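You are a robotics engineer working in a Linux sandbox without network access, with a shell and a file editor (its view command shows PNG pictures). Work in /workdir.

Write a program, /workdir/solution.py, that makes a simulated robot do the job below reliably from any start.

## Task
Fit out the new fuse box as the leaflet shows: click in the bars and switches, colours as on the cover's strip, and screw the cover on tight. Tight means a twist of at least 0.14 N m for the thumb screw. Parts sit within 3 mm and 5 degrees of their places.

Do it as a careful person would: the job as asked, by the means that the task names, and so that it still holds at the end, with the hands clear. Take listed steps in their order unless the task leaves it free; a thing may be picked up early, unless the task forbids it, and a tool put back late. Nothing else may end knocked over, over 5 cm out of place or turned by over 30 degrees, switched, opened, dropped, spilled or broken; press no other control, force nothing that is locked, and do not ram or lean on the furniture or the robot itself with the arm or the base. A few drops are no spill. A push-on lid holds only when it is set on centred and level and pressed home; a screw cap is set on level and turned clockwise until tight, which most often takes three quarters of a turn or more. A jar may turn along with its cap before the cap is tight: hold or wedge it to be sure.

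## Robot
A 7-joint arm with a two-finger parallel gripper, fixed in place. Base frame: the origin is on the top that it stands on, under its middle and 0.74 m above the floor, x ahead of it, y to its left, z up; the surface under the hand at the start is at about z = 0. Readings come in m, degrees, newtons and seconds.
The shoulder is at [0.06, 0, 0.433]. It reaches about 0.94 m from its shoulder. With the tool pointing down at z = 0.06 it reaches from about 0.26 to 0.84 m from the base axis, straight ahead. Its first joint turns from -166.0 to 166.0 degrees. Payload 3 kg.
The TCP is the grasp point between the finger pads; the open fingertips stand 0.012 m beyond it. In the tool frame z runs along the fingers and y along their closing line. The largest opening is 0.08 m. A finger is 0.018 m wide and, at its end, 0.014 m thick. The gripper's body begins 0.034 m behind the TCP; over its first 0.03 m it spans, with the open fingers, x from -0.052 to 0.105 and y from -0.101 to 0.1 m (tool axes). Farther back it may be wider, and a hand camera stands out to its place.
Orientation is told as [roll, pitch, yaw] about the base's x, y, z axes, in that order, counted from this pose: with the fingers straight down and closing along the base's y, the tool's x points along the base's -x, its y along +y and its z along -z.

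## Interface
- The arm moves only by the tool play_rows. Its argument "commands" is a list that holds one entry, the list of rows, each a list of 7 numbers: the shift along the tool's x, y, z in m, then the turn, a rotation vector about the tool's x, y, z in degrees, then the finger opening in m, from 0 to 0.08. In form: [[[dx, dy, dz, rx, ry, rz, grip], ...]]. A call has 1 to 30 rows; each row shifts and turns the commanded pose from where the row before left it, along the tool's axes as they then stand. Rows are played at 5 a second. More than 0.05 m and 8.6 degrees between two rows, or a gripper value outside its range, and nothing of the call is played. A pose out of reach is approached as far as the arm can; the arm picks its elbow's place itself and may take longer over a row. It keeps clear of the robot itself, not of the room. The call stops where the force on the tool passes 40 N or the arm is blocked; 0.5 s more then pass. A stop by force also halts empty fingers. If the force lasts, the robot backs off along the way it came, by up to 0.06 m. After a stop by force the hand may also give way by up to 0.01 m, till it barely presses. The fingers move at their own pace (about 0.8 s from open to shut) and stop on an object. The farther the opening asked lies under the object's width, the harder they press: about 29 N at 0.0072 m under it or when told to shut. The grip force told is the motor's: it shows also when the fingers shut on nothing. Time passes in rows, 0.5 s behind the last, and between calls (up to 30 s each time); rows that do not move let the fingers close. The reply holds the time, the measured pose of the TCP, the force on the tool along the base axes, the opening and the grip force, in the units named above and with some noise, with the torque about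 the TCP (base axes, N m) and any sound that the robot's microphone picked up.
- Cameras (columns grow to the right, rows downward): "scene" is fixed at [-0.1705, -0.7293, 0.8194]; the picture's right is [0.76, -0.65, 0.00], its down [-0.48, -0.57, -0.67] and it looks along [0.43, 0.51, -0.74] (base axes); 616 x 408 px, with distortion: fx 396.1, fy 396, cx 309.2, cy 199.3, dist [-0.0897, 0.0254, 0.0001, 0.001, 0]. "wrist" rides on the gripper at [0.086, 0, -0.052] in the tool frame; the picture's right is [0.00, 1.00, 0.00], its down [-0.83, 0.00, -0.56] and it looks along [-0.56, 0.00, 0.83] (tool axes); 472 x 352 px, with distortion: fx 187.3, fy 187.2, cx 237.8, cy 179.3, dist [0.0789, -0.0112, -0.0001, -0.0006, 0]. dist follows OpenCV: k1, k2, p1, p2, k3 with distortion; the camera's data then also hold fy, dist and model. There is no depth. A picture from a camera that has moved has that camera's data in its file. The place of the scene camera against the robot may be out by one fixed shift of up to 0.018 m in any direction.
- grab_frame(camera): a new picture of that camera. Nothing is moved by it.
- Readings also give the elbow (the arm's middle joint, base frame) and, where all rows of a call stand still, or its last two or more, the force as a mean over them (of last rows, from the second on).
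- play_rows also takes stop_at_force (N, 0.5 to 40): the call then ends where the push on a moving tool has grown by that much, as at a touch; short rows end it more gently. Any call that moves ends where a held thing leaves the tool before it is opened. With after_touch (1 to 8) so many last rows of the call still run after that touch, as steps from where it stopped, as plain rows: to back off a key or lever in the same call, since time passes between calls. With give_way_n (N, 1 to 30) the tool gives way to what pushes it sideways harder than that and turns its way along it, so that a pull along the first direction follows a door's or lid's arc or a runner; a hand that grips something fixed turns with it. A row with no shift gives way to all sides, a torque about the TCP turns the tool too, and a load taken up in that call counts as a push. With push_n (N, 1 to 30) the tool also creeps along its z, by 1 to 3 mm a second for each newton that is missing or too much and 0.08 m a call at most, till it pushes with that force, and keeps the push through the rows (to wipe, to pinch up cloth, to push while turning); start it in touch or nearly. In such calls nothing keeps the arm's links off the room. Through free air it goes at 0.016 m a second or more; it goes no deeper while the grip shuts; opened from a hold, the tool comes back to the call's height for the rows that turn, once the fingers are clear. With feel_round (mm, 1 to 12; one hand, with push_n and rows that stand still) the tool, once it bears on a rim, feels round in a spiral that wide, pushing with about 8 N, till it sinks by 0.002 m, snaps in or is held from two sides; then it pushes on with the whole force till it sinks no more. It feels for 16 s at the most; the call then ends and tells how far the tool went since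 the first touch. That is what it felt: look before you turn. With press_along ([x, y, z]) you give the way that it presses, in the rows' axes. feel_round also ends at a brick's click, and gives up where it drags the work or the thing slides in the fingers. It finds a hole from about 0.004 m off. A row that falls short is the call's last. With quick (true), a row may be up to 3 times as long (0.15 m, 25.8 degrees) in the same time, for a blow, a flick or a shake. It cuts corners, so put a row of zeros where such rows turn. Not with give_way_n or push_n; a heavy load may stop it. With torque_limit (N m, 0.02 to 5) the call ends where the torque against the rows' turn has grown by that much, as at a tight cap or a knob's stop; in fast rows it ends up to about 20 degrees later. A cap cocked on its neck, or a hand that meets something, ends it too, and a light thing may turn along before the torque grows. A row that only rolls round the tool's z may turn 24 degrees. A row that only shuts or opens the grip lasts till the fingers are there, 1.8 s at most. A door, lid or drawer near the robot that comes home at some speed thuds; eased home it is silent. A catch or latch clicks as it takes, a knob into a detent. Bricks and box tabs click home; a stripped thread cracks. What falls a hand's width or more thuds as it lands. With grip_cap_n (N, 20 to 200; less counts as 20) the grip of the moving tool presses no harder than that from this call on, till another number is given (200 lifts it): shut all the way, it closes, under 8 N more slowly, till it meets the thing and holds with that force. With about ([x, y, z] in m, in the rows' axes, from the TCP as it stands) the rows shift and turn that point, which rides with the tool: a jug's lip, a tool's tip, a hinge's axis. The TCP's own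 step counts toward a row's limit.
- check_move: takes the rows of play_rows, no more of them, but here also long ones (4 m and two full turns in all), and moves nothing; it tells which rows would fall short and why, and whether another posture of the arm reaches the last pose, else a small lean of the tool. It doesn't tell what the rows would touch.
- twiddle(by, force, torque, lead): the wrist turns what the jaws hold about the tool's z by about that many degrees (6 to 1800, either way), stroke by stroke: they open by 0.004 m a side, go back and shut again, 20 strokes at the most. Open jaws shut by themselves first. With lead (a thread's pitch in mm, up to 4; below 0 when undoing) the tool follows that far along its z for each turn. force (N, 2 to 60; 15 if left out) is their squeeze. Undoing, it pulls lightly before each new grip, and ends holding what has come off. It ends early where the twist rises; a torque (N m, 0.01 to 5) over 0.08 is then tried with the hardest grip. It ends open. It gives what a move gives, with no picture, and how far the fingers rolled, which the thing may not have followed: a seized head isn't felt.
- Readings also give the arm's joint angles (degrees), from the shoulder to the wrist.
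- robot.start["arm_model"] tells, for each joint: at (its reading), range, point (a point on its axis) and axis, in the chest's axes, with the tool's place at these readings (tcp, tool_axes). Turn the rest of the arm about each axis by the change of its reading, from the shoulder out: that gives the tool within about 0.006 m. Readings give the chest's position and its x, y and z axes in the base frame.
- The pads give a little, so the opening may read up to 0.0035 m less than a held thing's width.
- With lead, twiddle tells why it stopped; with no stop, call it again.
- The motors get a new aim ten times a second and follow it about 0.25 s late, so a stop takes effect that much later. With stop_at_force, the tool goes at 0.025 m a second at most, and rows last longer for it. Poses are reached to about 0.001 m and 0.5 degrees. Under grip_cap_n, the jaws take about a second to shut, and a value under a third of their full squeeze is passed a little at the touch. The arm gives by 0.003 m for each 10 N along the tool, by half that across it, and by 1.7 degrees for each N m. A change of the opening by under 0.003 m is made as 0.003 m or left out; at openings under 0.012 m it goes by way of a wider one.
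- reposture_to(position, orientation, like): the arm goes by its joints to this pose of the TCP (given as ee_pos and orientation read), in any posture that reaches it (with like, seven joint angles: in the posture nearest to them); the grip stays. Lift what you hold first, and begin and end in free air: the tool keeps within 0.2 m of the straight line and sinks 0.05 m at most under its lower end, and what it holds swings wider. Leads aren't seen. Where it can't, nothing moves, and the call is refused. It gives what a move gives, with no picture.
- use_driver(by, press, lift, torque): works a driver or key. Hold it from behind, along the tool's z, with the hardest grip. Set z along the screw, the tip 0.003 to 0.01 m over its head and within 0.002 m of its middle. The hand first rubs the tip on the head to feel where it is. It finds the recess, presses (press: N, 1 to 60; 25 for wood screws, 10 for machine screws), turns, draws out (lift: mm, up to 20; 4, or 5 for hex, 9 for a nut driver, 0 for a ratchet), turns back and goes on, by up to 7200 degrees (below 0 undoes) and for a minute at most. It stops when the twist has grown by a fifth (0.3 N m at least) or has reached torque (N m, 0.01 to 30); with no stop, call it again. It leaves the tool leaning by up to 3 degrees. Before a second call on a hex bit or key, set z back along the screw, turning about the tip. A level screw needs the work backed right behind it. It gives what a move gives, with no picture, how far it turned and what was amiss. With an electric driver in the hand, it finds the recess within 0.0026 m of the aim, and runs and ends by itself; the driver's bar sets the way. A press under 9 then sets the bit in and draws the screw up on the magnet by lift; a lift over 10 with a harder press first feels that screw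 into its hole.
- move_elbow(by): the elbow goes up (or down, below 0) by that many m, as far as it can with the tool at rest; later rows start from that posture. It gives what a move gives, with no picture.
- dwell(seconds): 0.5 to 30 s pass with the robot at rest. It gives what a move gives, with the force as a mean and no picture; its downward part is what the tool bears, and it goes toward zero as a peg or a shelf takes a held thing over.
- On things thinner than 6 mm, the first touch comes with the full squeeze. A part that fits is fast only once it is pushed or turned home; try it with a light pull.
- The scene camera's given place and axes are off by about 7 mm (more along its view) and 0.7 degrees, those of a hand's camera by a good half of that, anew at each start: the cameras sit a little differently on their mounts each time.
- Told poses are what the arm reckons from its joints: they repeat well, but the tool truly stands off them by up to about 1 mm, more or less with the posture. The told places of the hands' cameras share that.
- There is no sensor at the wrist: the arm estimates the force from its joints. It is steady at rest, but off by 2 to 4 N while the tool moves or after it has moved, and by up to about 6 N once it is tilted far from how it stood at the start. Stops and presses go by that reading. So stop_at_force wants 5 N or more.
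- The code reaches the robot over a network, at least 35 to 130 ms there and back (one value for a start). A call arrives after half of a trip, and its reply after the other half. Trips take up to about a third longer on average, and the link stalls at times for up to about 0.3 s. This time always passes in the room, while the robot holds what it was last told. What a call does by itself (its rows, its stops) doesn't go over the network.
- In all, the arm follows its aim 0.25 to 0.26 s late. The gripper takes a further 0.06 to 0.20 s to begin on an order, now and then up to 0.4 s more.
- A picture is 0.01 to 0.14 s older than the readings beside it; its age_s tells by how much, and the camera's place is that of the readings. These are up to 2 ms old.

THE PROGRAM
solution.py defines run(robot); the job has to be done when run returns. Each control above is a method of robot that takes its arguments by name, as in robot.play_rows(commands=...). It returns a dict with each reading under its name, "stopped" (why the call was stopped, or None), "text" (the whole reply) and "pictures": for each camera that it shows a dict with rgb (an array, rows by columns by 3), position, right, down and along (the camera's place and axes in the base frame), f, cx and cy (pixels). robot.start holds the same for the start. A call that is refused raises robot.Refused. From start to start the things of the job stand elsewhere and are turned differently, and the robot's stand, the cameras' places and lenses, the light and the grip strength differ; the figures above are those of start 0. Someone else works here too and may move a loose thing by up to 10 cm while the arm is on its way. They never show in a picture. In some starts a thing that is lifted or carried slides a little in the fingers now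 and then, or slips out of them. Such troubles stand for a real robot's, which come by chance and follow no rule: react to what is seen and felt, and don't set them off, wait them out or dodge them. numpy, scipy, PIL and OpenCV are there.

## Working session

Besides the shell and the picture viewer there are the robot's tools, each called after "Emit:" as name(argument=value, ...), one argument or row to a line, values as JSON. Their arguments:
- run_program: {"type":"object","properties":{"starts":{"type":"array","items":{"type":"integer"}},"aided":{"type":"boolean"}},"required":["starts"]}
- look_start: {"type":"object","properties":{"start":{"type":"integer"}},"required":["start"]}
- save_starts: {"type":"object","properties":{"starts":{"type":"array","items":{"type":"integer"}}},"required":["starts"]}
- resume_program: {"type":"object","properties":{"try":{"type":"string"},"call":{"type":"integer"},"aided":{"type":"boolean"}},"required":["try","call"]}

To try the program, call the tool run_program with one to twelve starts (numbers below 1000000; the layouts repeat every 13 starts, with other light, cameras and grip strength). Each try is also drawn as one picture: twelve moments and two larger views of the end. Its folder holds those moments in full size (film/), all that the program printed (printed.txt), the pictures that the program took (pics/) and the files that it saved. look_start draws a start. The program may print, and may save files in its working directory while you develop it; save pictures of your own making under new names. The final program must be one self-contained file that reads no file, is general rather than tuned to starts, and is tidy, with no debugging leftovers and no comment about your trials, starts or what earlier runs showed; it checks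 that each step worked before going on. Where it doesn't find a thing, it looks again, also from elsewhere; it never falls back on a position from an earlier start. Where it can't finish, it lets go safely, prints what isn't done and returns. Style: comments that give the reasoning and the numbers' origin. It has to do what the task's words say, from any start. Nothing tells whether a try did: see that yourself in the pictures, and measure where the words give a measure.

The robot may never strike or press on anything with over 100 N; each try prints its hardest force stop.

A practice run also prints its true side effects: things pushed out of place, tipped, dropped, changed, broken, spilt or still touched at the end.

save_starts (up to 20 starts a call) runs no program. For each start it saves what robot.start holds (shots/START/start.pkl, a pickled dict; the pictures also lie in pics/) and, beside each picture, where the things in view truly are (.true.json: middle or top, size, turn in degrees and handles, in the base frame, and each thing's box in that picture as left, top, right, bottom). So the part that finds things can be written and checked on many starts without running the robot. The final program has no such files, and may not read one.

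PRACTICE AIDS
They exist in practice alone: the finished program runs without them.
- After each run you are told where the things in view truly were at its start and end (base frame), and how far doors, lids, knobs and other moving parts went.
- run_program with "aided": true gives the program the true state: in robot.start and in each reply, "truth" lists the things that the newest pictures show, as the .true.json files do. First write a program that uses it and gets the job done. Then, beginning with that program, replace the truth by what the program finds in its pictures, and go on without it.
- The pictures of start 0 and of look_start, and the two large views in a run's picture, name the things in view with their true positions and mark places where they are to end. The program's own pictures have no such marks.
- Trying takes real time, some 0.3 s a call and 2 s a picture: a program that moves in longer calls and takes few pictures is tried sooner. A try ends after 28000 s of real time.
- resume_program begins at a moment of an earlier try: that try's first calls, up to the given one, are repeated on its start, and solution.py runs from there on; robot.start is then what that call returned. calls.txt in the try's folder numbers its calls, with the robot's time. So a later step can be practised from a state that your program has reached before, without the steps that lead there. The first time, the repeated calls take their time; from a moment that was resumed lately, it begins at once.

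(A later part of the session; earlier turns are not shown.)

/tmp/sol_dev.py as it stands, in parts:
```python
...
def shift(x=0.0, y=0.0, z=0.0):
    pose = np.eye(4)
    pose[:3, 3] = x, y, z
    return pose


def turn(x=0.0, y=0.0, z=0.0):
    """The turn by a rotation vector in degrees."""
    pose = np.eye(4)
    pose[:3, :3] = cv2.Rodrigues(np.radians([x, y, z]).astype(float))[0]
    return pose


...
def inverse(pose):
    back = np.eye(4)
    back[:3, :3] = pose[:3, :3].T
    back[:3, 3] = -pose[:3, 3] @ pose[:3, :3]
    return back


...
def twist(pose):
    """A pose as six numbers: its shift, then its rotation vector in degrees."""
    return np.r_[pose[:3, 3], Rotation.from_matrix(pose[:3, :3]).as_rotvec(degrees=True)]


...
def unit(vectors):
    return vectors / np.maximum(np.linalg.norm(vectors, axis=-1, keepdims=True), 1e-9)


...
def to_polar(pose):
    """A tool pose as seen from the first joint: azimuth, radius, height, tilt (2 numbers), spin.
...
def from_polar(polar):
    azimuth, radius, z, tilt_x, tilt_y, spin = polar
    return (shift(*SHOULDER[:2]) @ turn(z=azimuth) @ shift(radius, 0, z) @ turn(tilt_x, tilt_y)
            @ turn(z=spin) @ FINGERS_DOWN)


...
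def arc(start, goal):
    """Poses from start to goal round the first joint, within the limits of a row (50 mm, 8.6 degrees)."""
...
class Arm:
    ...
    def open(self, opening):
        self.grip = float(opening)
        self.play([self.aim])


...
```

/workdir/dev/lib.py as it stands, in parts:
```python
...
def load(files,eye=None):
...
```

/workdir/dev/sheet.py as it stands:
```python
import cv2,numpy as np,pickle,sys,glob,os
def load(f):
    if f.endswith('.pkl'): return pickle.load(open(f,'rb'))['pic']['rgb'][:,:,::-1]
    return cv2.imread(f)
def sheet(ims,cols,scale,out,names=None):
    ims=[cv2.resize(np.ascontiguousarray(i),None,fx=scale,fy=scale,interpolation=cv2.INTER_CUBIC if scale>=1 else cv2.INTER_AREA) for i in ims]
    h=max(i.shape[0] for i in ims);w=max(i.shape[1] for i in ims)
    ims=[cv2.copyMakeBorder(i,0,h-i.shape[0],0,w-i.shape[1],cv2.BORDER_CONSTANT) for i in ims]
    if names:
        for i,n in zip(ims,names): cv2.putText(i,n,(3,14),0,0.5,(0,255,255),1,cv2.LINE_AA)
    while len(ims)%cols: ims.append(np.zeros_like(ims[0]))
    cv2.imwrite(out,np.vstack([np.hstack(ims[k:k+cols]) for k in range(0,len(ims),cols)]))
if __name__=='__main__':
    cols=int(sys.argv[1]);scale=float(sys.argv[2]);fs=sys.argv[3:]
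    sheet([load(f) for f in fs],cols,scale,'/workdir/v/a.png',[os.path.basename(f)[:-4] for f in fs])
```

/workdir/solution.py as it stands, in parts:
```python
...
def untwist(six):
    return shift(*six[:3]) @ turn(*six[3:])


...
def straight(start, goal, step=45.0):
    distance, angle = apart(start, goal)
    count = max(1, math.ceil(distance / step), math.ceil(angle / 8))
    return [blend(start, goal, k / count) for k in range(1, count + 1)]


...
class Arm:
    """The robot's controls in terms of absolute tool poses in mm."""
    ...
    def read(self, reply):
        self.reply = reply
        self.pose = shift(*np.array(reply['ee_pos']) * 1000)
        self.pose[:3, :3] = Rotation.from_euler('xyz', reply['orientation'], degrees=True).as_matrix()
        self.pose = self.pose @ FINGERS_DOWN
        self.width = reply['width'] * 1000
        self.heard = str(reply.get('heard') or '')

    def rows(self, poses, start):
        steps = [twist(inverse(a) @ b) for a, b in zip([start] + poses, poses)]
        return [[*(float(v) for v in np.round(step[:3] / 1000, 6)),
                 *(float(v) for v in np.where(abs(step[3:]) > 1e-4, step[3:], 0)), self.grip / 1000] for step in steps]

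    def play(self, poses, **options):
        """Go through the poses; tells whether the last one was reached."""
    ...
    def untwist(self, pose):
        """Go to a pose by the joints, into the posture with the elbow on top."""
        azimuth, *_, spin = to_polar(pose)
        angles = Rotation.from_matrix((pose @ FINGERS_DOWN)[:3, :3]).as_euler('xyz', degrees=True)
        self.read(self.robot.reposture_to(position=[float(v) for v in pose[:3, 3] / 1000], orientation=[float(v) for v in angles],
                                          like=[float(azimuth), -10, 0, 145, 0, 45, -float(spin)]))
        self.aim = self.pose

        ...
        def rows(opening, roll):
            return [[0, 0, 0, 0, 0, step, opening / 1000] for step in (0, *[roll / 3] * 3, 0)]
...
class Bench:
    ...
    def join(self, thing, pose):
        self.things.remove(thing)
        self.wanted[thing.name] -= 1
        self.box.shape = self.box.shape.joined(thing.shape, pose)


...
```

```bash
cd /workdir; dev/lg 025_start28 200 | sed -n '/=== step 14/,/ 420 CHECK/p' | cut -c1-200 | head -70; for r in 26 28 29 30 33 34 35 36 37; do echo $r; grep -h " grip \[" runs/025_start$r/log.txt | sed -E 's/.* q \[//; s/\]//' | awk -F, '{printf "(%d %d %d) ", $3,$5,$6}'; echo; done
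```

```text
 387 === step 14 clock 685.7 cpu 163
 388 fit_switch [orange,1,-81.00]
 388 grasp breaker@[334.1 -136.1 0 0 0 -139.8] 
 394 > {'saf': 9} [335.5 -135.1 59.7] F [0.6, 0.3, 0.2] w 60.7 
 395 grip [-1.3 0.1 59.7 -0.3 0 179.9] w 44.8 q [-16.1, 33.1, -17.0, 160.5, -36.6, -15.2, -35.7]
 395 bring [-81 0 30.5 0 0 0 ] -2 23
 399 hold [(0.83, 104), (0.83, 104), (0.33, 115), (0.83, 104), (0.88, 104), (0.49, 95), (0.79, 104)] [-1.1 0.4 59.8 -0.3 0 179.8]
 399 refresh box True [(0.83, 781)] moved [0.2 0.1 0 0 0 0 ]
 401 > {'saf': 9} [600.3 266.3 113.1] F [1.0, -1.0, -1.2] w 44.8 
 402 hold [(0.8, 89), (0.81, 89), (0.26, 100), (0.66, 89), (0.9, 89), (0.49, 78)] [-1.1 0.3 59.7 -6.4 0 179.6]
 402 refresh box True [(0.75, 686), (0.47, 732), (0.49, 648), (0.61, 705), (0.6, 593)] moved [-0.2 -0.1 0 0 0 0 ]
 403 > {'saf': 9} [600.5 267.1 99.4] F [1.9, 2.4, -0.5] w 44.8 
 405 > {'saf': 9} [600.3 267 98.7] F [5.0, 4.1, 0.5] w 44.8 
 405 push_home [10,18,26]
 406 > {'push_n': 10} [600.5 267.2 93.8] F [4.4, 3.1, 7.7] w 44.8 
 407 > {'push_n': 18} [600.4 267.3 91.2] F [1.3, 0.9, 17.1] w 44.8 HEARD snap 
 408 > {'push_n': 2} [600.1 267.1 91.2] F [7.2, 3.9, 0.1] w 44.8 
 408 clicked [-83.4 -0.3 31.3 0 0.7 -0.2]
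 410 === step 15 clock 723.7 cpu 168
 411 fit_switch [green,1,-99.00]
 411 grasp breaker@[323.2 -8.3 0 0 0 -121.8] 
 415 refresh box True [(0.69, 107), (0.67, 107), (0.68, 107), (0.66, 102), (0.33, 129)] moved [0.3 -5.2 0 0 0 2.6]
 417 > {'saf': 9} [323.2 -6 59.5] F [1.2, 0.9, -1.5] w 60.7 
 418 grip [-1.2 -0.8 59.5 0.3 -0.6 -180 ] w 44.8 q [-25.3, 33.0, 6.8, 150.2, -125.2, 4.7, 48.0]
 418 bring [-99 0 30.5 0 0 0 ] -2 23
 418 untwist
 419 SHORT [479.9 -9 400 86.8 -157.5 -0.2] [323.4 -5.8 260.2 86.7 -157.4 -0.1] [89.9, 9.3, -96.9, 149.4, -163.0, -33.1, 100.8] clock: 739.8 ee_pos: [0.3234, -0.0058, 0.2602] orientation: [0.2, 0.2, 57
 420 CHECK would fall short: row 3, 4, 5, 6, 7, 8, 9, 10, 11, 12, 13, 14, 15, 16, 17, 18, 19 (row 3: joint 5, 6 at its end (1 is at the shoulder); short by 0.019 m and 1.0 degrees; another posture of 
26
(0 4 5) (0 83 0) (-4 -37 -5) (0 -6 -2) (18 51 -5) (19 47 -15) (3 -14 11) (9 23 -13) (-12 98 7) (0 -24 1) (18 -49 17) (1 -10 2) (2 -13 8) (12 38 -11) (6 -49 5) (-5 25 7) (23 -41 26) (-18 38 21) (-15 40 14) (-7 34 8) (0 1 -9) (9 -17 23) (0 -41 0) (0 -42 0) (-1 16 2) (0 0 6) 
28
(14 -14 18) (-35 50 46) (2 -3 47) (5 -10 23) (-6 -11 -15) (-3 -21 -4) (3 -12 9) (0 -33 0) (22 37 9) (8 25 -11) (-7 103 11) (9 28 -10) (7 25 -9) (-25 24 33) (16 51 -12) (-17 -36 -15) (6 -125 4) (26 35 -26) (-2 -12 -7) (22 -15 21) (1 -1 28) (11 -15 44) (0 -1 17) (4 -13 12) 
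29
(-15 66 11) (0 -2 -5) (2 -33 3) (-8 -32 -9) (18 -120 13) (-2 -58 -1) (-16 116 11) (-19 67 15) (-20 55 19) (0 0 4) (0 0 4) (0 0 5) (0 0 4) (0 0 4) (0 0 4) (0 0 4) 
30
(0 -2 9) (7 58 -5) (-1 -20 -2) (-12 -25 -16) (4 -23 8) (0 -28 0) (0 -28 0) (9 -40 10) (0 -22 1) (28 -70 23) (2 -7 13) (-7 -20 -12) (-1 42 1) (-6 28 8) (1 4 -8) (2 -4 25) (13 -29 19) (-15 49 12) (-145 -66 27) (-19 38 22) (-9 56 6) (3 -32 3) (-1 16 2) (0 2 3) 
33
(3 -34 12) (-13 -20 -11) (-24 -35 -26) (12 52 8) (-15 -24 -23) (-5 -65 -1) (27 39 -24) (0 -9 0) (24 39 -20) (-5 63 3) (-8 82 5) (4 -16 10) (-1 -20 9) (-10 -49 48) (-130 -6 7) (3 -8 17) (0 -2 5) (9 -19 21) (11 75 -6) (-1 -15 -2) (19 -55 14) (-20 44 20) (-16 27 26) (0 -3 5) (10 -28 14) (11 21 -12) (10 33 0) (11 42 -9) (1 -5 11) (-11 -28 -12) (3 -42 2) (-2 27 2) (0 5 4) 
34
(9 -37 33) (7 24 -10) (4 28 -6) (-3 41 0) (19 31 -23) (32 52 -28) (25 48 -22) (12 44 -10) (11 55 -7) (17 70 -11) (-3 40 -3) (-13 50 12) (-9 26 16) (-9 34 12) (-25 -31 -11) (-10 -28 -11) (-7 -36 -6) (10 36 -9) (2 10 -7) (25 -46 27) (-15 44 14) (-3 34 3) (-13 33 17) (-5 13 14) (2 -9 7) (3 -30 3) (3 -47 3) (0 16 -1) (0 1 4) 
35
(0 37 0) (-144 -95 23) (-12 78 8) (2 49 9) (12 27 -17) (-16 100 10) (0 -2 3) (0 2 -10) (2 -9 10) (-12 -24 -16) (-2 49 1) (-16 40 16) (3 27 -4) (-2 5 16) (5 -38 4) (-18 65 11) (0 -1 3) (8 -17 20) (12 -35 14) (0 -21 1) (7 -45 6) (0 28 0) (0 4 1) 
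36
(-6 41 6) (-139 -108 39) (0 -15 -2) (3 -40 4) (-18 -41 -17) (0 0 -14) (0 0 -13) (13 -45 13) (-20 -29 -21) (-1 -4 -9) (0 -4 -5) (8 -30 12) (21 -51 21) (1 -8 7) (-15 -30 -17) (-1 41 1) (15 -33 19) (4 39 -4) (-2 5 16) (-1 -11 -2) (0 -39 0) (-4 23 6) (2 -4 21) (6 -23 10) (13 -39 13) (0 3 1) (1 -34 1) (0 20 0) (0 -3 2) 
37
(3 -30 6) (1 -24 2) (8 -30 12) (-12 28 18) (-8 15 23) (-5 8 43) (-7 13 25) (16 -33 39) (19 -26 40) (-10 14 39) (-6 9 34) (-8 -3 10) (11 -17 33) (10 -9 46) (-34 -88 -2) (-20 27 43) (-22 31 42) (-47 65 50) (0 1 0) (-6 -36 51) (15 40 43) (0 -5 -2) (22 -59 13) (0 -3 10) (0 -4 3) (0 -9 0) (-10 95 6) (-9 -26 -11) (-9 -29 -11) (-10 -36 -10) 
```

```bash
cd /workdir/dev; cat > kin.py <<'E'
from lib import *
from scipy.optimize import least_squares
M=pickle.load(open('/workdir/shots/0/start.pkl','rb'))['arm_model']
AX=np.array(M['axis']);PT=np.array(M['point'])*1000;AT=np.array(M['at']);RG=np.array(M['range'])
T0=np.eye(4);T0[:3,:3]=np.array(M['tool_axes']).T;T0[:3,3]=np.array(M['tcp'])*1000
def fk(q):
    T=shift(z=433)
    for a,p,d in zip(AX,PT,np.array(q)-AT): T=T@shift(*p)@turn(*unit(a)*d)@shift(*-p)
    return T@T0
def ik(T,like,w=1e-3,bounds=True):
    like=np.array(like,float)
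    f=lambda q:np.r_[twist(inverse(T)@fk(q))*(1,1,1,5,5,5),w*(q-like)*10]
    r=least_squares(f,np.clip(like,RG[:,0]+.1,RG[:,1]-.1),bounds=tuple(RG.T) if bounds else (-np.inf,np.inf));return r.x,np.linalg.norm(r.fun[:6])
def jac(q):
    T=fk(q);return np.array([twist(inverse(T)@fk(q+np.eye(7)[k]*.01))/.01 for k in range(7)]).T
def track(q,poses):
    q=np.array(q,float)
    for P in poses:
        for _ in range(6):
            J=jac(q);W=np.array((1,1,1,5,5,5.))[:,None];e=twist(inverse(fk(q))@P)
            d=np.linalg.solve((J*W).T@(J*W)+np.eye(7)*1e-2,(J*W).T@(e*W[:,0]));q=np.clip(q+d,*RG.T)
    return q
def canon(T):
    p=to_polar(T);return ik(T,[p[0],10,0,145,0,10,-p[5]])
E
cat > t30.py <<'E'
from kin import *
np.set_printoptions(precision=0)
for r,z in ((420,170),(420,230),(480,170),(480,230),(600,170),(420,400)):
  A=from_polar([0,r,z,0,0,0]);q0,_=canon(A)
  for daz,dsp in ((0,90),(0,180),(90,0),(90,180),(-90,180)):
    B=from_polar([daz,r,z,0,0,dsp]);q=track(q0,arc(A,B));qc,e=canon(B)
    path=[fk(q+(qc-q)*s) for s in np.linspace(0,1,11)]
    d=np.array([P[:3,3]-B[:3,3] for P in path]);tilt=max(np.degrees(np.arccos(-P[2,2])) for P in path)
    print(r,z,daz,dsp,q,qc,'side',np.linalg.norm(d[:,:2],axis=1).max().round(),'z',d[:,2].min().round(),d[:,2].max().round(),'tilt',round(tilt))
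E
OMP_NUM_THREADS=1 python t30.py
```

```text
/workdir/dev/t30.py:8: RuntimeWarning: invalid value encountered in arccos
  d=np.array([P[:3,3]-B[:3,3] for P in path]);tilt=max(np.degrees(np.arccos(-P[2,2])) for P in path)
Traceback (most recent call last):
  File "/workdir/dev/t30.py", line 9, in <module>
    print(r,z,daz,dsp,q,qc,'side',np.linalg.norm(d[:,:2],axis=1).max().round(),'z',d[:,2].min().round(),d[:,2].max().round(),'tilt',round(tilt))
                                                                                                                                    ~~~~~^^^^^^
ValueError: cannot convert float NaN to integer
```

```bash
cd /workdir/dev; sed -i 's/np.arccos(-P\[2,2\])/np.arccos(min(1,-P[2,2]))/' t30.py; OMP_NUM_THREADS=1 python t30.py
```

```text
420 170 0 90 [-18.  13.  16. 152. -12.  16. -81.] [  0.  12.   0. 152.   0.  16. -90.] side 1.0 z -1.0 -0.0 tilt 0
420 170 0 180 [ -37.   15.   31.  151.  -26.   18. -161.] [  -0.   12.    0.  152.    0.   16. -180.] side 3.0 z -5.0 -0.0 tilt 1
420 170 90 0 [ 54.  15.  31. 151. -25.  18.  18.] [ 90.  12.   0. 152.   0.  16.  -0.] side 3.0 z -5.0 -0.0 tilt 1
420 170 90 180 [  23.   27.   57.  148.  -55.   28. -141.] [  90.   12.    0.  152.    0.   16. -180.] side 25.0 z -31.0 -0.0 tilt 7
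420 170 -90 180 [ -89.   12.   -1.  152.    1.   16. -180.] [ -90.   12.    0.  152.    0.   16. -180.] side 0.0 z -0.0 -0.0 tilt 0
420 230 0 90 [ -2.   1.   2. 153.  -0.  26. -90.] [  0.   1.   0. 153.  -0.  26. -90.] side 0.0 z -0.0 0.0 tilt 0
420 230 0 180 [  -4.    1.    4.  153.   -0.   26. -180.] [  -0.    1.   -0.  153.   -0.   26. -180.] side 0.0 z -0.0 0.0 tilt 0
420 230 90 0 [ 45.   2.  45. 153.  -3.  26.   2.] [ 90.   1.  -0. 153.  -0.  26.  -0.] side 1.0 z -1.0 0.0 tilt 0
420 230 90 180 [  40.    2.   50.  153.   -4.   26. -177.] [  90.    1.   -0.  153.   -0.   26. -180.] side 1.0 z -2.0 0.0 tilt 0
420 230 -90 180 [ -49.    2.  -40.  153.    3.   26. -182.] [ -90.    1.   -0.  153.   -0.   26. -180.] side 0.0 z -1.0 0.0 tilt 0
480 170 0 90 [-19.  19.  17. 140. -15.  22. -79.] [  0.  18.   0. 141.  -0.  21. -90.] side 1.0 z -2.0 0.0 tilt 0
480 170 0 180 [ -37.   23.   33.  139.  -31.   24. -158.] [  -0.   18.    0.  141.    0.   21. -180.] side 6.0 z -9.0 0.0 tilt 2
480 170 90 0 [ 58.  22.  28. 140. -26.  23.  19.] [ 90.  18.   0. 141.   0.  21.  -0.] side 4.0 z -6.0 0.0 tilt 1
480 170 90 180 [  28.   36.   56.  136.  -56.   36. -141.] [  90.   18.    0.  141.    0.   21. -180.] side 32.0 z -40.0 0.0 tilt 8
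480 170 -90 180 [ -94.   19.    4.  141.   -3.   21. -178.] [ -90.   18.    0.  141.    0.   21. -180.] side 0.0 z -0.0 0.0 tilt 0
480 230 0 90 [-10.   9.  10. 141.  -3.  29. -88.] [  0.   9.   0. 141.  -0.  29. -90.] side 0.0 z -0.0 0.0 tilt 0
480 230 0 180 [ -20.   10.   19.  141.   -7.   29. -175.] [  -0.    9.   -0.  141.   -0.   29. -180.] side 1.0 z -1.0 0.0 tilt 0
480 230 90 0 [ 48.  12.  40. 141. -16.  30.  11.] [ 90.   9.  -0. 141.  -0.  29.  -0.] side 3.0 z -7.0 -0.0 tilt 1
480 230 90 180 [  26.   20.   61.  140.  -33.   34. -157.] [  90.    9.   -0.  141.   -0.   29. -180.] side 14.0 z -27.0 0.0 tilt 4
480 230 -90 180 [ -67.   10.  -22.  141.    7.   30. -185.] [ -90.    9.   -0.  141.   -0.   29. -180.] side 1.0 z -2.0 -0.0 tilt 0
600 170 0 90 [-17.  33.  17. 115. -17.  34. -79.] [  0.  32.   0. 116.   0.  32. -90.] side 2.0 z -4.0 0.0 tilt 1
600 170 0 180 [ -33.   38.   34.  114.  -34.   38. -158.] [   0.   32.    0.  116.    0.   32. -180.] side 10.0 z -16.0 0.0 tilt 3
600 170 90 0 [ 64.  36.  26. 115. -26.  35.  17.] [ 90.  32.   0. 116.   0.  32.  -0.] side 5.0 z -9.0 0.0 tilt 1
600 170 90 180 [  39.   50.   53.  112.  -56.   49. -146.] [  90.   32.    0.  116.    0.   32. -180.] side 38.0 z -50.0 0.0 tilt 8
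600 170 -90 180 [ -98.   32.    8.  116.   -8.   33. -175.] [ -90.   32.    0.  116.    0.   32. -180.] side 0.0 z -1.0 0.0 tilt 0
420 400 0 90 [ 13. -20. -13. 145.  -5.  55. -86.] [  0. -20.   0. 145.  -0.  55. -90.] side 0.0 z -0.0 1.0 tilt 0
420 400 0 180 [  27.  -22.  -26.  145.  -12.   56. -171.] [  -0.  -20.   -0.  145.   -0.   55. -180.] side 0.0 z -0.0 4.0 tilt 0
420 400 90 0 [ 51. -25.  38. 144.  18.  58. -14.] [ 90. -20.  -0. 145.  -0.  55.  -0.] side 1.0 z -0.0 11.0 tilt 1
420 400 90 180 [  76.  -21.   14.  145.    6.   55. -185.] [  90.  -20.   -0.  145.   -0.   55. -180.] side 0.0 z -0.0 1.0 tilt 0
420 400 -90 180 [ -25.  -41.  -60.  142.  -38.   67. -150.] [ -90.  -20.   -0.  145.   -0.   55. -180.] side 8.0 z -0.0 46.0 tilt 4
```

```bash
cd /workdir; for r in 27 29 33; do echo == $r; dev/lg 025_start$r 210 | sed -n '/=== step 2 /,/=== step 3 /p' | grep "drag\|grip \|saf': 30\|merit\|TROUBLE\|found" | head -32; done
```

```text
== 27
 134 drag cover@[179.9 329.8 0 0 0 -68.8] [-43.4 111.9 0 ]
 141 grip [-129.7 -10.9 28.3 0.1 0.1 90.1] w 40.9 q [80.3, 41.1, 0.3, 137.3, -7.1, 1.4, 66.3]
 142 > {'saf': 30} [79 558.4 28.4] F [0.4, -0.2, -0.2] w 40.9 
 148 found cover@[136.1 441.6 0 0 0 -68.9]
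 155 grip [-0.3 -0.2 25.6 0.3 -0.2 -180 ] w 1.1 q [-18.3, 42.2, 13.3, 139.5, 84.0, -9.2, -186.2]
 172 grip [-0.5 0.6 14.6 0 -0.2 -179.9] w 11.4 q [29.8, 41.8, 4.3, 149.7, 13.5, -11.7, -34.3]
 187 grip [-0.5 0.2 15.2 -0.3 0.2 -180 ] w 11.4 q [42.8, 42.5, 1.0, 140.9, 11.7, -3.8, -31.9]
 195 drag box@[230.7 -75.4 0.1 0 0 -90.9] [123.4 197.9 0 ]
 202 grip [-120.4 83.4 46 0.3 0.1 -180 ] w 2.9 q [-7.8, 39.5, 21.6, 165.5, 32.0, -26.5, -109.1]
 203 > {'saf': 30} [321.9 50.2 45.6] F [2.1, 7.5, 15.8] w 3.1 STOP touch
 209 found box@[237.4 -70.7 0 0 0 -91.1]
 209 merit -79 box@[237.4 -70.7 0 0 0 -91.1]
 210 drag box@[237.4 -70.7 0 0 0 -91.1] [123.6 177.6 0 ]
 219 grip [-121 83.8 46.1 0.2 0 -179.9] w 2.9 q [37.6, 43.5, -32.3, 162.1, -48.0, -29.5, -32.1]
 220 > {'saf': 30} [324.1 52.1 45.6] F [2.4, -0.2, 5.0] w 3.1 STOP the force on the tool passed its limit at 40 N (the readings are from after the stop); the c 
 228 found box@[238.2 -67.6 0 0 0 -91.3]
 228 merit -79 box@[238.2 -67.6 0 0 0 -91.3]
 229 drag box@[238.2 -67.6 0 0 0 -91.3] [124 177.3 0 ]
 236 grip [-119.8 83.5 46 0.2 0 -180 ] w 2.9 q [-11.7, 41.5, 28.5, 162.7, 43.7, -27.4, -118.8]
 237 > {'saf': 30} [326.2 55.2 45.4] F [3.8, 5.1, -1.1] w 3.1 STOP touch
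 245 found box@[240.7 -63.8 0 0 0 -91.4]
 245 merit -79 box@[240.7 -63.8 0 0 0 -91.4]
 246 drag box@[240.7 -63.8 0 0 0 -91.4] [123.8 157.1 0 ]
 253 grip [-119.7 83.5 46.5 -0.1 0 -179.9] w 2.9 q [3.7, 36.7, 10.5, 165.8, 15.9, -22.8, -91.5]
 254 > {'saf': 30} [333.3 66.6 46 ] F [3.3, 7.4, 0.4] w 2.9 STOP touch
 260 found box@[247.1 -52.8 0 0 0 -91.4]
 260 merit -78 box@[247.1 -52.8 0 0 0 -91.4]
 261 drag box@[247.1 -52.8 0 0 0 -91.4] [104.3 177.5 0 ]
 268 grip [-119.1 83.5 45.9 0.3 -0.2 -180 ] w 2.9 q [5.4, 36.4, 11.5, 164.2, 19.6, -21.0, -92.4]
 269 > {'saf': 30} [333.5 66.8 46 ] F [0.4, 1.2, 2.5] w 2.9 STOP the force on the tool passed its limit at 40 N (the readings are from after the stop); the c 
 275 found box@[247.5 -50.8 0 0 0 -91.1]
 275 merit -78 box@[247.5 -50.8 0 0 0 -91.1]
== 29
 102 drag cover@[235.6 234 -0.1 0 0 -74.8] [7.1 126.3 0 ]
 109 TROUBLE the cover is not in the fingers
 114 found cover@[226.6 313.6 0 0 0 -74.8]
 114 drag cover@[226.6 313.6 0 0 0 -74.8] [28.1 49.1 0 ]
 121 grip [-70.7 54.6 28.9 0.3 -0.1 179.9] w 61.3 q [89.4, 44.0, -15.3, 132.1, 66.3, 11.6, -92.6]
 122 > {'saf': 30} [290.2 443.4 29 ] F [2.3, -1.0, -1.9] w 61.3 
 128 found cover@[254.9 362.8 0 0 0 -75 ]
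 135 TROUBLE the fingers met something on the way down to the busbar
 145 grip [-0.6 0.7 26.5 0.1 -0.1 0 ] w 1.1 q [-23.8, 39.7, -0.4, 145.4, -2.0, -5.2, 83.5]
 160 grip [0.1 -0.7 37.2 -0.2 -0.2 90.3] w 72.9 q [-1.0, 39.6, 2.7, 137.6, -33.2, 3.4, 52.1]
 175 grip [0.2 0.3 36.2 0 -0.3 90.3] w 72.9 q [0.6, 37.6, -8.8, 150.8, -32.1, -9.7, 53.1]
 183 drag box@[252.6 -144.1 0 0 0 -85.4] [128.6 150.5 0 ]
 190 grip [-90.6 84 38.9 -0.5 0 179.9] w 2.9 q [-48.4, 38.9, 18.1, 149.3, -120.7, 13.4, -7.2]
 191 > {'saf': 30} [344.4 -29.2 36.8] F [3.0, 2.1, -1.6] w 2.9 STOP touch
 198 TROUBLE the arm was stopped on its way
 202 TROUBLE the arm was stopped on its way
 207 found box@[267.6 -128.4 0 0 0 -85.5]
 216 grip [-0.5 -44 48.4 0.3 -0.2 179.8] w 11.8 q [57.6, 36.0, -2.3, 144.7, -58.9, -1.7, 9.9]
 226 drag box@[267.6 -128.4 0 0 0 -85.5] [82.5 227.2 0 ]
 233 grip [-120.2 84 46.6 0 0 179.9] w 2.9 q [35.8, 37.0, -16.7, 149.2, 116.7, 11.2, -189.1]
 234 > {'saf': 30} [423.3 221.7 44.2] F [-0.7, -6.2, -3.1] w 2.9 
 240 found box@[350.3 80.3 0 0 0 -85.3]
 240 merit 10 box@[350.3 80.3 0 0 0 -85.3]
 241 merit 10 box@[350.3 80.3 0 0 0 -85.3]
== 33
 49 drag cover@[188.5 344.8 -0.1 0 0 -75.8] [-145.8 86.9 0 ]
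 58 grip [-36 -45.7 51.3 15.8 -0.2 -179.2] w 12.0 q [70.6, 33.2, 3.1, 145.4, -34.2, 12.2, 3.1]
 59 > {'saf': 30} [-11.3 454.8 51.3] F [-0.2, -2.5, 3.6] w 12.0 
 65 found cover@[42.2 431.7 0 0 0 -75.7]
 72 grip [0.4 0.4 20 8 0.3 -179.6] w 11.2 q [49.0, 41.4, -13.6, 150.3, -20.3, -11.2, -64.6]
 80 drag box@[247.3 -47.8 0.1 0 0 -80.4] [62.4 233.5 0 ]
 87 grip [-120.2 83.8 45.4 0.4 0.2 -180 ] w 2.8 q [38.2, 40.1, -24.1, 164.5, -35.5, -26.5, -47.7]
 88 > {'saf': 30} [314.4 99.1 44.5] F [-0.3, 6.0, -1.7] w 2.8 STOP touch
 96 found box@[252.9 -35.5 0 0 0 -80.5]
 96 merit -75 box@[252.9 -35.5 0 0 0 -80.5]
 104 grip [54.3 0.4 26.8 0.2 15.1 -0.1] w 1.2 q [-22.4, 39.8, 12.5, 138.6, 52.5, 8.6, 25.5]
 114 drag box@[251.9 -35.6 0 0 0 -80.4] [65.5 213.8 0 ]
 122 grip [-120 83.5 45.3 0.5 -0.1 -180 ] w 2.8 q [33.1, 37.6, -15.8, 164.8, -24.3, -23.1, -56.7]
 123 > {'saf': 30} [347.6 211 42.2] F [3.9, 1.6, -0.1] w 3.2 STOP the force on the tool passed its limit at 49 N (the readings are from after the stop); the 
 129 found box@[287.8 70.6 0 0 0 -80.1]
 129 merit -45 box@[287.8 70.6 0 0 0 -80.1]
 137 grip [0.7 0.3 36.3 3.6 -3.9 89.7] w 72.8 q [20.0, 40.5, -5.7, 136.0, -65.6, -1.9, 87.0]
 147 drag box@[287.4 70.7 0 0 0 -80.1] [89.1 -45.4 0 ]
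 154 grip [133.2 0 69.1 0 -0.2 0 ] w 16.0 q [-34.0, 34.3, 27.2, 167.8, 39.6, -24.2, 32.1]
 155 > {'saf': 30} [379 -96.3 66.3] F [-0.3, -0.8, -1.0] w 15.6 STOP the force on the tool passed its limit at 40 N (the readings are from after the stop); the c 
 161 found box@[330.7 34.4 0 0 0 -69.1]
 161 merit -15 box@[330.7 34.4 0 0 0 -69.1]
 162 drag cover@[42.2 431.7 0 0 0 -75.7] [-19.4 -4.9 0 ]
 169 grip [0.3 -46.4 47.7 -0.3 0 -179.8] w 12.0 q [96.5, 36.4, 0.1, 143.5, -9.9, -0.1, 1.9]
 170 > {'saf': 30} [-23.2 415.1 47.5] F [-0.2, -1.0, -1.1] w 12.0 
 176 found cover@[21.8 426.7 0 0 0 -75.5]
 176 drag box@[330.7 34.4 0 0 0 -69.1] [-19.8 163.7 0 ]
 183 grip [-133.2 -0.1 69.7 0 0 179.9] w 16.0 q [18.2, 32.6, 24.6, 165.9, 39.6, -20.6, -109.4]
 184 > {'saf': 30} [264.9 310.8 70.4] F [-0.8, -1.8, -0.4] w 0.0 STOP the held thing left the tool; the commanded pose is now the measured one 
 184 TROUBLE the box is not in the fingers
 189 found box@[306.4 160 0 0 0 -74.3]
 189 drag box@[306.4 160 0 0 0 -74.3] [13.8 24.7 0 ]
```

```bash
cd /workdir; grep -h -A3 "SHORT" runs/025_start{29,30,31,35,36}/log.txt | cut -c1-330 | sed -E 's/ +/ /g; s/clock.*//' | head -60
```

```text
 135 SHORT [ 426.4 -161.8 27. -143.3 -109. -0. ] [ 427.1 -162.6 94.7 -142.6 -108.4 0. ] [129.4, -28.4, -163.6, 147.0, -49.7, 9.8, 118.7] 
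 135 TROUBLE the fingers met something on the way down to the busbar
 136 place_box
 136 make_way busbar@[ 426.4 -161.8 0. 0. 0. -105.5] [346. 22.4 17.5 -0. -0. -85.5] [box@[ 284.8 -105.8 0. -0. -0. -85.5],box@[317. -68.1 0. -0. -0. -85.5],box@[349.2 -30.5 0. -0. -0. -85.5]]
--
 194 SHORT [ 477.7 -43.7 400. 132. -122.2 0.2] [ 343. -31.4 150.3 132. -122.2 0.2] [-55.9, 8.7, 33.6, 169.5, -57.7, 6.0, -59.5] 
 195 > repostu {'position': [0.47772302114836374, -0.0436746791938264, 0.4], 'orientation': [6.3611093629270335e-15, 0.19999999999997484, 94.39999999999998], 'like': [-5.968825536618651, -10, 0, 145, 0, 45, -100.36882553661866]} [478.1 -43.5 400.6] F [1.1, -0.3, -1.4] w 17.0 orientation: [-0.1, 0.4, 94.5] | ft_torque: [-0
 198 > play_ro {} [ 290. -139.6 353.5] F [1.1, -0.8, -2.7] w 0.0 STOP stopped in row 23: the arm was blocked (arm near the robot's body); the commanded pose is now the measured one 
 198 TROUBLE the arm was stopped on its way
--
 279 SHORT [ 348.7 10. 111. 117.8 -136. 0.1] [ 349.7 9.9 165.4 117.6 -136. -0. ] [-63.3, 2.0, 59.4, 173.7, -18.7, 5.6, -67.0] 
 279 untwist
 280 SHORT [ 479.8 14.3 400. 117.6 -136. -0. ] [ 349.7 9.9 165.4 117.6 -136. -0. ] [-63.3, 2.0, 59.4, 173.7, -18.7, 5.6, -67.0] 
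 281 > repostu {'position': [0.4797549738050615, 0.014344405387194023, 0.4], 'orientation': [0.09999999999999377, 0.09999999999996834, 81.69999999999999], 'like': [1.9572232178929443, -10, 0, 145, 0, 45, -79.74268951560015]} [479.9 14.3 400.4] F [-1.0, 0.8, -2.9] w 44.8 orientation: [0.2, 0.3, 81.6] | ft_torque: [-0.08, -
 285 photo
 285 hold [(0.75, 201), (0.74, 203), (0.37, 204), (0.75, 203), (0.8, 199), (0.43, 196), (0.81, 198)] [ -2.5 0. 57.6 0.2 0. -180. ]
--
 539 SHORT [ 450.6 154.3 400. 117.6 -136. -0.4] [ 315.9 100.8 226.2 117.5 -135.9 -0.5] [153.5, 35.5, -113.1, 173.6, 59.1, 38.8, -98.6] 
 540 > repostu {'position': [0.4506118033109748, 0.15434512986857854, 0.4], 'orientation': [0.32908724970849207, -0.01609804810717679, 81.6996558110594], 'like': [21.560803830850674, -10, 0, 145, 0, 45, -60.13889821116169]} [451.2 154.1 400.1] F [-1.2, 0.3, -2.4] w 14.8 orientation: [0.2, -0.2, 81.5] | ft_torque: [-0.04, -
 544 photo
 544 refresh box True [(1.0, 68)] moved [-0.5 -1.3 -0. 0. -0. 0.7]
--
 635 SHORT [ 476.6 -53.1 400. -134.9 119.1 0.5] [ 341.3 -35.9 158.8 134.8 -119.1 -0.5] [-52.9, 3.5, 36.9, 173.7, -27.5, 4.3, -85.8] 
 636 > repostu {'position': [0.4766332303232875, -0.05307307594611828, 0.4], 'orientation': [0.2000000000000003, -0.28125000000002703, 97.10000000000001], 'like': [-7.259558826656935, -10, 0, 145, 0, 45, -104.36004970199315]} [476.4 -52.8 400.2] F [-2.2, -0.8, -2.1] w 28.5 orientation: [0.3, -0.1, 97.1] | ft_torque: [0.1, -
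 640 photo
 640 refresh box True [(0.95, 507)] moved [ 0.5 -0.1 0. -0. -0. -0.1]
--
 23 SHORT [ 296. -205.7 193. -78. 162.2 0. ] [ 293.3 -208.2 195.4 -77.9 162.2 -0.3] [26.1, -17.1, -82.2, 168.0, -51.0, 21.9, -58.2] 
 23 TROUBLE the arm was stopped on its way
 24 END photos 9 cpu 36 
--
 104 SHORT [ 437.9 100.5 36.8 -175.2 -13.9 -30.9] [ 438.4 100.8 88.6 -175.2 -14. -30.4] [24.5, 34.8, -8.5, 158.7, -3.4, -32.7, -167.6] 
 104 TROUBLE the fingers met something on the way down to the earth bar
 105 place_box
 105 make_way earth bar@[439.3 100.7 0. 0. -0. -80.9] [373.7 235.4 17.5 0. -0. -84.9] [box@[254.2 -1.2 -0. 0. -0. -84.9],box@[249.3 53.6 -0. 0. -0. -84.9],box@[244.4 108.4 -0. 0. -0. -84.9]]
--
 163 SHORT [ 391.2 311.5 45.9 -133.5 120.7 0. ] [ 389.5 308.4 42.8 132.6 -121.5 0. ] [77.0, 43.9, -22.9, 131.9, 67.6, 17.0, -101.6] 
 165 find_again box@[316.7 181.5 -2.4 -0.2 -0.1 -85.1]
 165 untwist
 167 > repostu {'position': [0.3663307976349081, 0.28733506994510954, 0.4], 'orientation': [0.08124998512477606, 0.10002045307039256, 95.12499999923035], 'like': [43.16731283378942, -10, 0, 145, 0, 45, -51.957616246921106]} [366.1 287.1 399.6] F [-1.5, 1.1, 0.3] w 16.9 orientation: [0.0, 0.0, 95.2] | ft_torque: [-0.18, -0
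--
 269 SHORT [ 460.8 125.7 400. 132.2 -122. -0.1] [ 323. 83.3 258.5 -132. 122. -0.5] [98.3, 8.2, -85.8, 147.4, -164.8, -32.5, 85.3] 
 270 > repostu {'position': [0.4607542945234134, 0.12568212053049257, 0.4], 'orientation': [0.1000000000000065, -0.018750000000017916, 94.60000000000004], 'like': [17.41215028624251, -10, 0, 145, 0, 45, -77.18786607622354]} [461. 126. 399.8] F [-0.9, 0.8, 0.0] w 53.8 orientation: [0.2, -0.1, 94.8] | ft_torque: [-0.14, -0
 274 photo
 274 refresh wide switch True [(0.95, 306), (0.66, 292)] moved [-0.6 2. -0. -0. 0. -0.9]
--
 295 SHORT [ 442.7 172.9 400. 132.5 -121.8 0.4] [ 322.1 118.2 225.3 132.5 -121.8 0.3] [150.8, 36.2, -107.9, 171.4, 61.7, 39.5, -110.9] 
 296 > repostu {'position': [0.442741135362189, 0.1729428324668661, 0.4], 'orientation': [-0.15624993235589607, 0.24218750058562524, 94.80001610694374], 'like': [24.315987071117448, -10, 0, 145, 0, 45, -70.48435926835563]} [442.4 173.4 400.4] F [-0.9, 1.3, -0.5] w 53.8 orientation: [-0.1, 0.2, 94.8] | ft_torque: [-0.21, -0
 300 photo
 302 > play_ro {'stop_at_force': 9} [ 386.9 -396.8 57.8] F [-0.5, 1.0, -0.4] w 60.8 
--
 346 SHORT [ 194.7 -529.6 120. 79.8 -161.3 0. ] [ 191.1 -529.9 125.3 79.4 -161.1 0.8] [-71.4, 32.0, -4.0, 126.4, 5.2, 21.2, -132.2] 
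 346 TROUBLE the arm was stopped on its way
 347 fit_switch [blue,1,-9.00]
 347 grasp breaker@[ 193.2 -531.6 -0. -0. -0. -127.4] 
--
 627 SHORT [ 389.4 260.6 400. 132.2 -121.8 0.3] [ 271.4 167.3 190.1 132.2 -121.8 0. ] [157.7, 28.3, -96.7, 172.5, 69.7, 30.2, -101.5] 
 628 > repostu {'position': [0.38939955103496304, 0.260568485772867, 0.4], 'orientation': [0.018749999999998834, 0.2999999999999686, 94.70000000000002], 'like': [38.3454349748532, -10, 0, 145, 0, 45, -56.35451593764901]} [389.1 260.9 399.9] F [-1.1, 0.8, -2.6] w 14.8 orientation: [0.0, 0.3, 94.8] | ft_torque: [0.04, -0.23,
 632 photo
 632 refresh thumb screw True [(0.97, 40)] moved [ 3.5 -0.7 -0. 0. -0. 0.3]
```

```bash
cd /workdir; tail -5 runs/025_start31/calls.txt | cut -c1-600; ls runs/025_start31 | head -30 | tr '\n' ' '
```

```text
20 49.1 s reposture_to
21 49.2 s check_move
22 49.2 s check_move
23 56.1 s play_rows
24 56.9 s play_rows
calls.txt film film.png log.txt p0002.pkl p0004.pkl p0006.pkl p0008.pkl p0010.pkl p0012.pkl p0014.pkl p0016.pkl p0018.pkl pics printed.txt solution.py 
```

```bash
cd /workdir; cp -r src src_025; cat > dev/x1.py <<'E'

def run(robot):
    arm=Arm(robot);np.set_printoptions(precision=2,suppress=True)
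    rng=np.random.default_rng(0)
    for k in range(6):
        P=from_polar([-40+5*k,430,330,0,0,rng.uniform(-40,40)])
        arm.untwist(P);m=arm.pose;q=arm.reply['joint angles']
        G=shift(0,450,0)@P
        arm.aim=P;poses=straight(P,G);arm.read(robot.play_rows(commands=[arm.rows(poses,P)]))
        print('landing',twist(inverse(P)@m),'| end vs requested',twist(inverse(G)@arm.pose),'| vs measured',twist(inverse(m@inverse(P)@G)@arm.pose),q,arm.reply['clock'])
    for r,z,tw in ((420,230,1),(480,230,1),(600,230,1)):
        P=from_polar([-40,r,z+100,0,0,-60]);arm.untwist(P);arm.play(arc(arm.aim,from_polar([-40,r,z+100,0,0,120])));print(arm.reply['joint angles'],arm.reply['clock'])
        arm.untwist(arm.aim);print('  ->',arm.reply['joint angles'],arm.reply['clock'])
    try: arm.untwist(from_polar([100,700,330,0,0,0]))
    except robot.Refused as e: print(e)
E
python - <<'E'
import glob
s=''.join(open(f).read() for f in sorted(glob.glob('/workdir/src/[a-z]_*.py')))
open('/workdir/solution.py','w').write(s+open('/workdir/dev/x1.py').read())
E
```

```text
(no output)
```

Emit:
run_program(
  starts=[2],
)

```text
start 2: the program ran to its end; ended at 70 s after 22 calls; force stops 0; side effects: none; picture: runs/026_start2/film.png
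truly, at the start (base frame, m): back box middle [0.536, 0.214, 0.038], turned -140.0 degrees; front cover middle [0.738, 0.525, 0.025], turned -114.0 degrees; busbar middle [0.663, 0.105, 0.012], turned -111.0 degrees; earth bar middle [0.776, 0.225, 0.015], turned -130.0 degrees; neutral bar middle [0.868, 0.227, 0.015], turned -134.0 degrees; mains isolator middle [0.362, 0.077, 0.035], turned -137.0 degrees; trip unit middle [0.435, -0.002, 0.035], turned -123.0 degrees; black circuit breaker middle [0.537, -0.122, 0.035], turned -162.0 degrees; blue circuit breaker middle [0.238, 0.093, 0.035], turned -118.0 degrees; blue circuit breaker middle [0.374, -0.249, 0.035], turned -110.0 degrees; black circuit breaker middle [0.277, -0.049, 0.035], turned -132.0 degrees; yellow circuit breaker middle [0.39, -0.099, 0.035], turned -144.0 degrees; blue circuit breaker middle [0.222, -0.124, 0.035], turned -105.0 degrees; orange circuit breaker middle [0.335, -0.135, 0.035], turned -139.0 degrees; green circuit breaker middle [0.323, -0.007, 0.035], turned -122.0 degrees; thumb screw middle [0.625, -0.032, 0.023], turned -140.0 degrees
truly, at the end (base frame, m): back box middle [0.536, 0.214, 0.038], turned -140.0 degrees; front cover middle [0.738, 0.525, 0.025], turned -114.0 degrees; busbar middle [0.663, 0.105, 0.012], turned -111.0 degrees; earth bar middle [0.776, 0.225, 0.015], turned -130.0 degrees; neutral bar middle [0.868, 0.227, 0.015], turned -134.0 degrees; mains isolator middle [0.362, 0.077, 0.035], turned -137.0 degrees; trip unit middle [0.435, -0.002, 0.035], turned -123.0 degrees; black circuit breaker middle [0.537, -0.122, 0.035], turned -162.0 degrees; blue circuit breaker middle [0.238, 0.093, 0.035], turned -118.0 degrees; blue circuit breaker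 middle [0.374, -0.249, 0.035], turned -110.0 degrees; black circuit breaker middle [0.277, -0.049, 0.035], turned -132.0 degrees; yellow circuit breaker middle [0.39, -0.099, 0.035], turned -144.0 degrees; blue circuit breaker middle [0.222, -0.124, 0.035], turned -105.0 degrees; orange circuit breaker middle [0.335, -0.135, 0.035], turned -139.0 degrees; green circuit breaker middle [0.323, -0.007, 0.035], turned -122.0 degrees; thumb screw middle [0.625, -0.032, 0.023], turned -140.0 degrees
landing [ 0.54 -0.87 -0.1  -0.2  -0.1   0.06] | end vs requested [ 0.67 -1.06  0.3   0.   -0.2   0.16] | vs measured [ 0.52 -0.4   1.39  0.2  -0.1   0.1 ] [-40.3, -11.5, 0.2, 148.1, 0.4, 43.4, -11.3] 6.2
landing [0.67 0.33 0.3  0.1  0.1  0.18] | end vs requested [-0.69  0.32  0.1  -0.    0.1   0.18] | vs measured [-0.51 -1.16 -0.04 -0.1   0.   -0.  ] [-34.7, -11.5, -0.2, 148.1, -0.2, 43.5, 18.8] 12.5
landing [-0.1  -0.03  0.1  -0.2   0.3  -0.02] | end vs requested [0.34 0.48 0.2  0.   0.   0.08] | vs measured [ 0.36  0.66  2.89  0.2  -0.3   0.1 ] [-33.0, -11.4, 3.0, 147.9, 1.3, 43.6, 35.7] 17.4
landing [-0.55 -0.18  0.3  -0.2   0.1   0.12] | end vs requested [ 1.15 -0.23 -0.2   0.   -0.2   0.12] | vs measured [ 2.12 -0.92  0.9   0.2  -0.3  -0.  ] [-26.7, -11.4, 1.6, 148.0, 0.8, 43.3, 38.0] 22.7
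landing [-0.38 -0.57  0.    0.   -0.1   0.06] | end vs requested [ 0.1  -0.32 -0.3   0.   -0.1   0.06] | vs measured [ 0.96  0.29 -0.23  0.   -0.    0.  ] [-19.3, -11.4, -0.8, 148.0, -0.1, 43.4, -25.0] 29.1
landing [ 0.33 -0.22 -0.5  -0.    0.2   0.02] | end vs requested [-0.29  0.74  0.3  -0.1   0.2   0.02] | vs measured [-0.47  1.    0.31 -0.1   0.    0.  ] [-14.7, -11.5, -0.3, 147.9, -0.2, 43.8, -32.9] 34.4
[-20.7, -13.8, -19.7, 149.5, -6.6, 44.1, -115.3] 41.8
  -> [-36.6, -13.0, -3.5, 149.6, -1.1, 43.8, -119.3] 43.1
[-37.9, -3.3, -2.2, 138.7, 0.3, 44.6, -120.5] 53.2
  -> [-37.9, -3.1, -2.1, 138.6, 0.1, 44.7, -120.3] 54.1
[-51.2, 15.4, 11.8, 114.3, -4.0, 50.3, -117.5] 64.3
  -> [-39.4, 15.1, -0.6, 114.4, 0.2, 50.2, -120.4] 65.5
```

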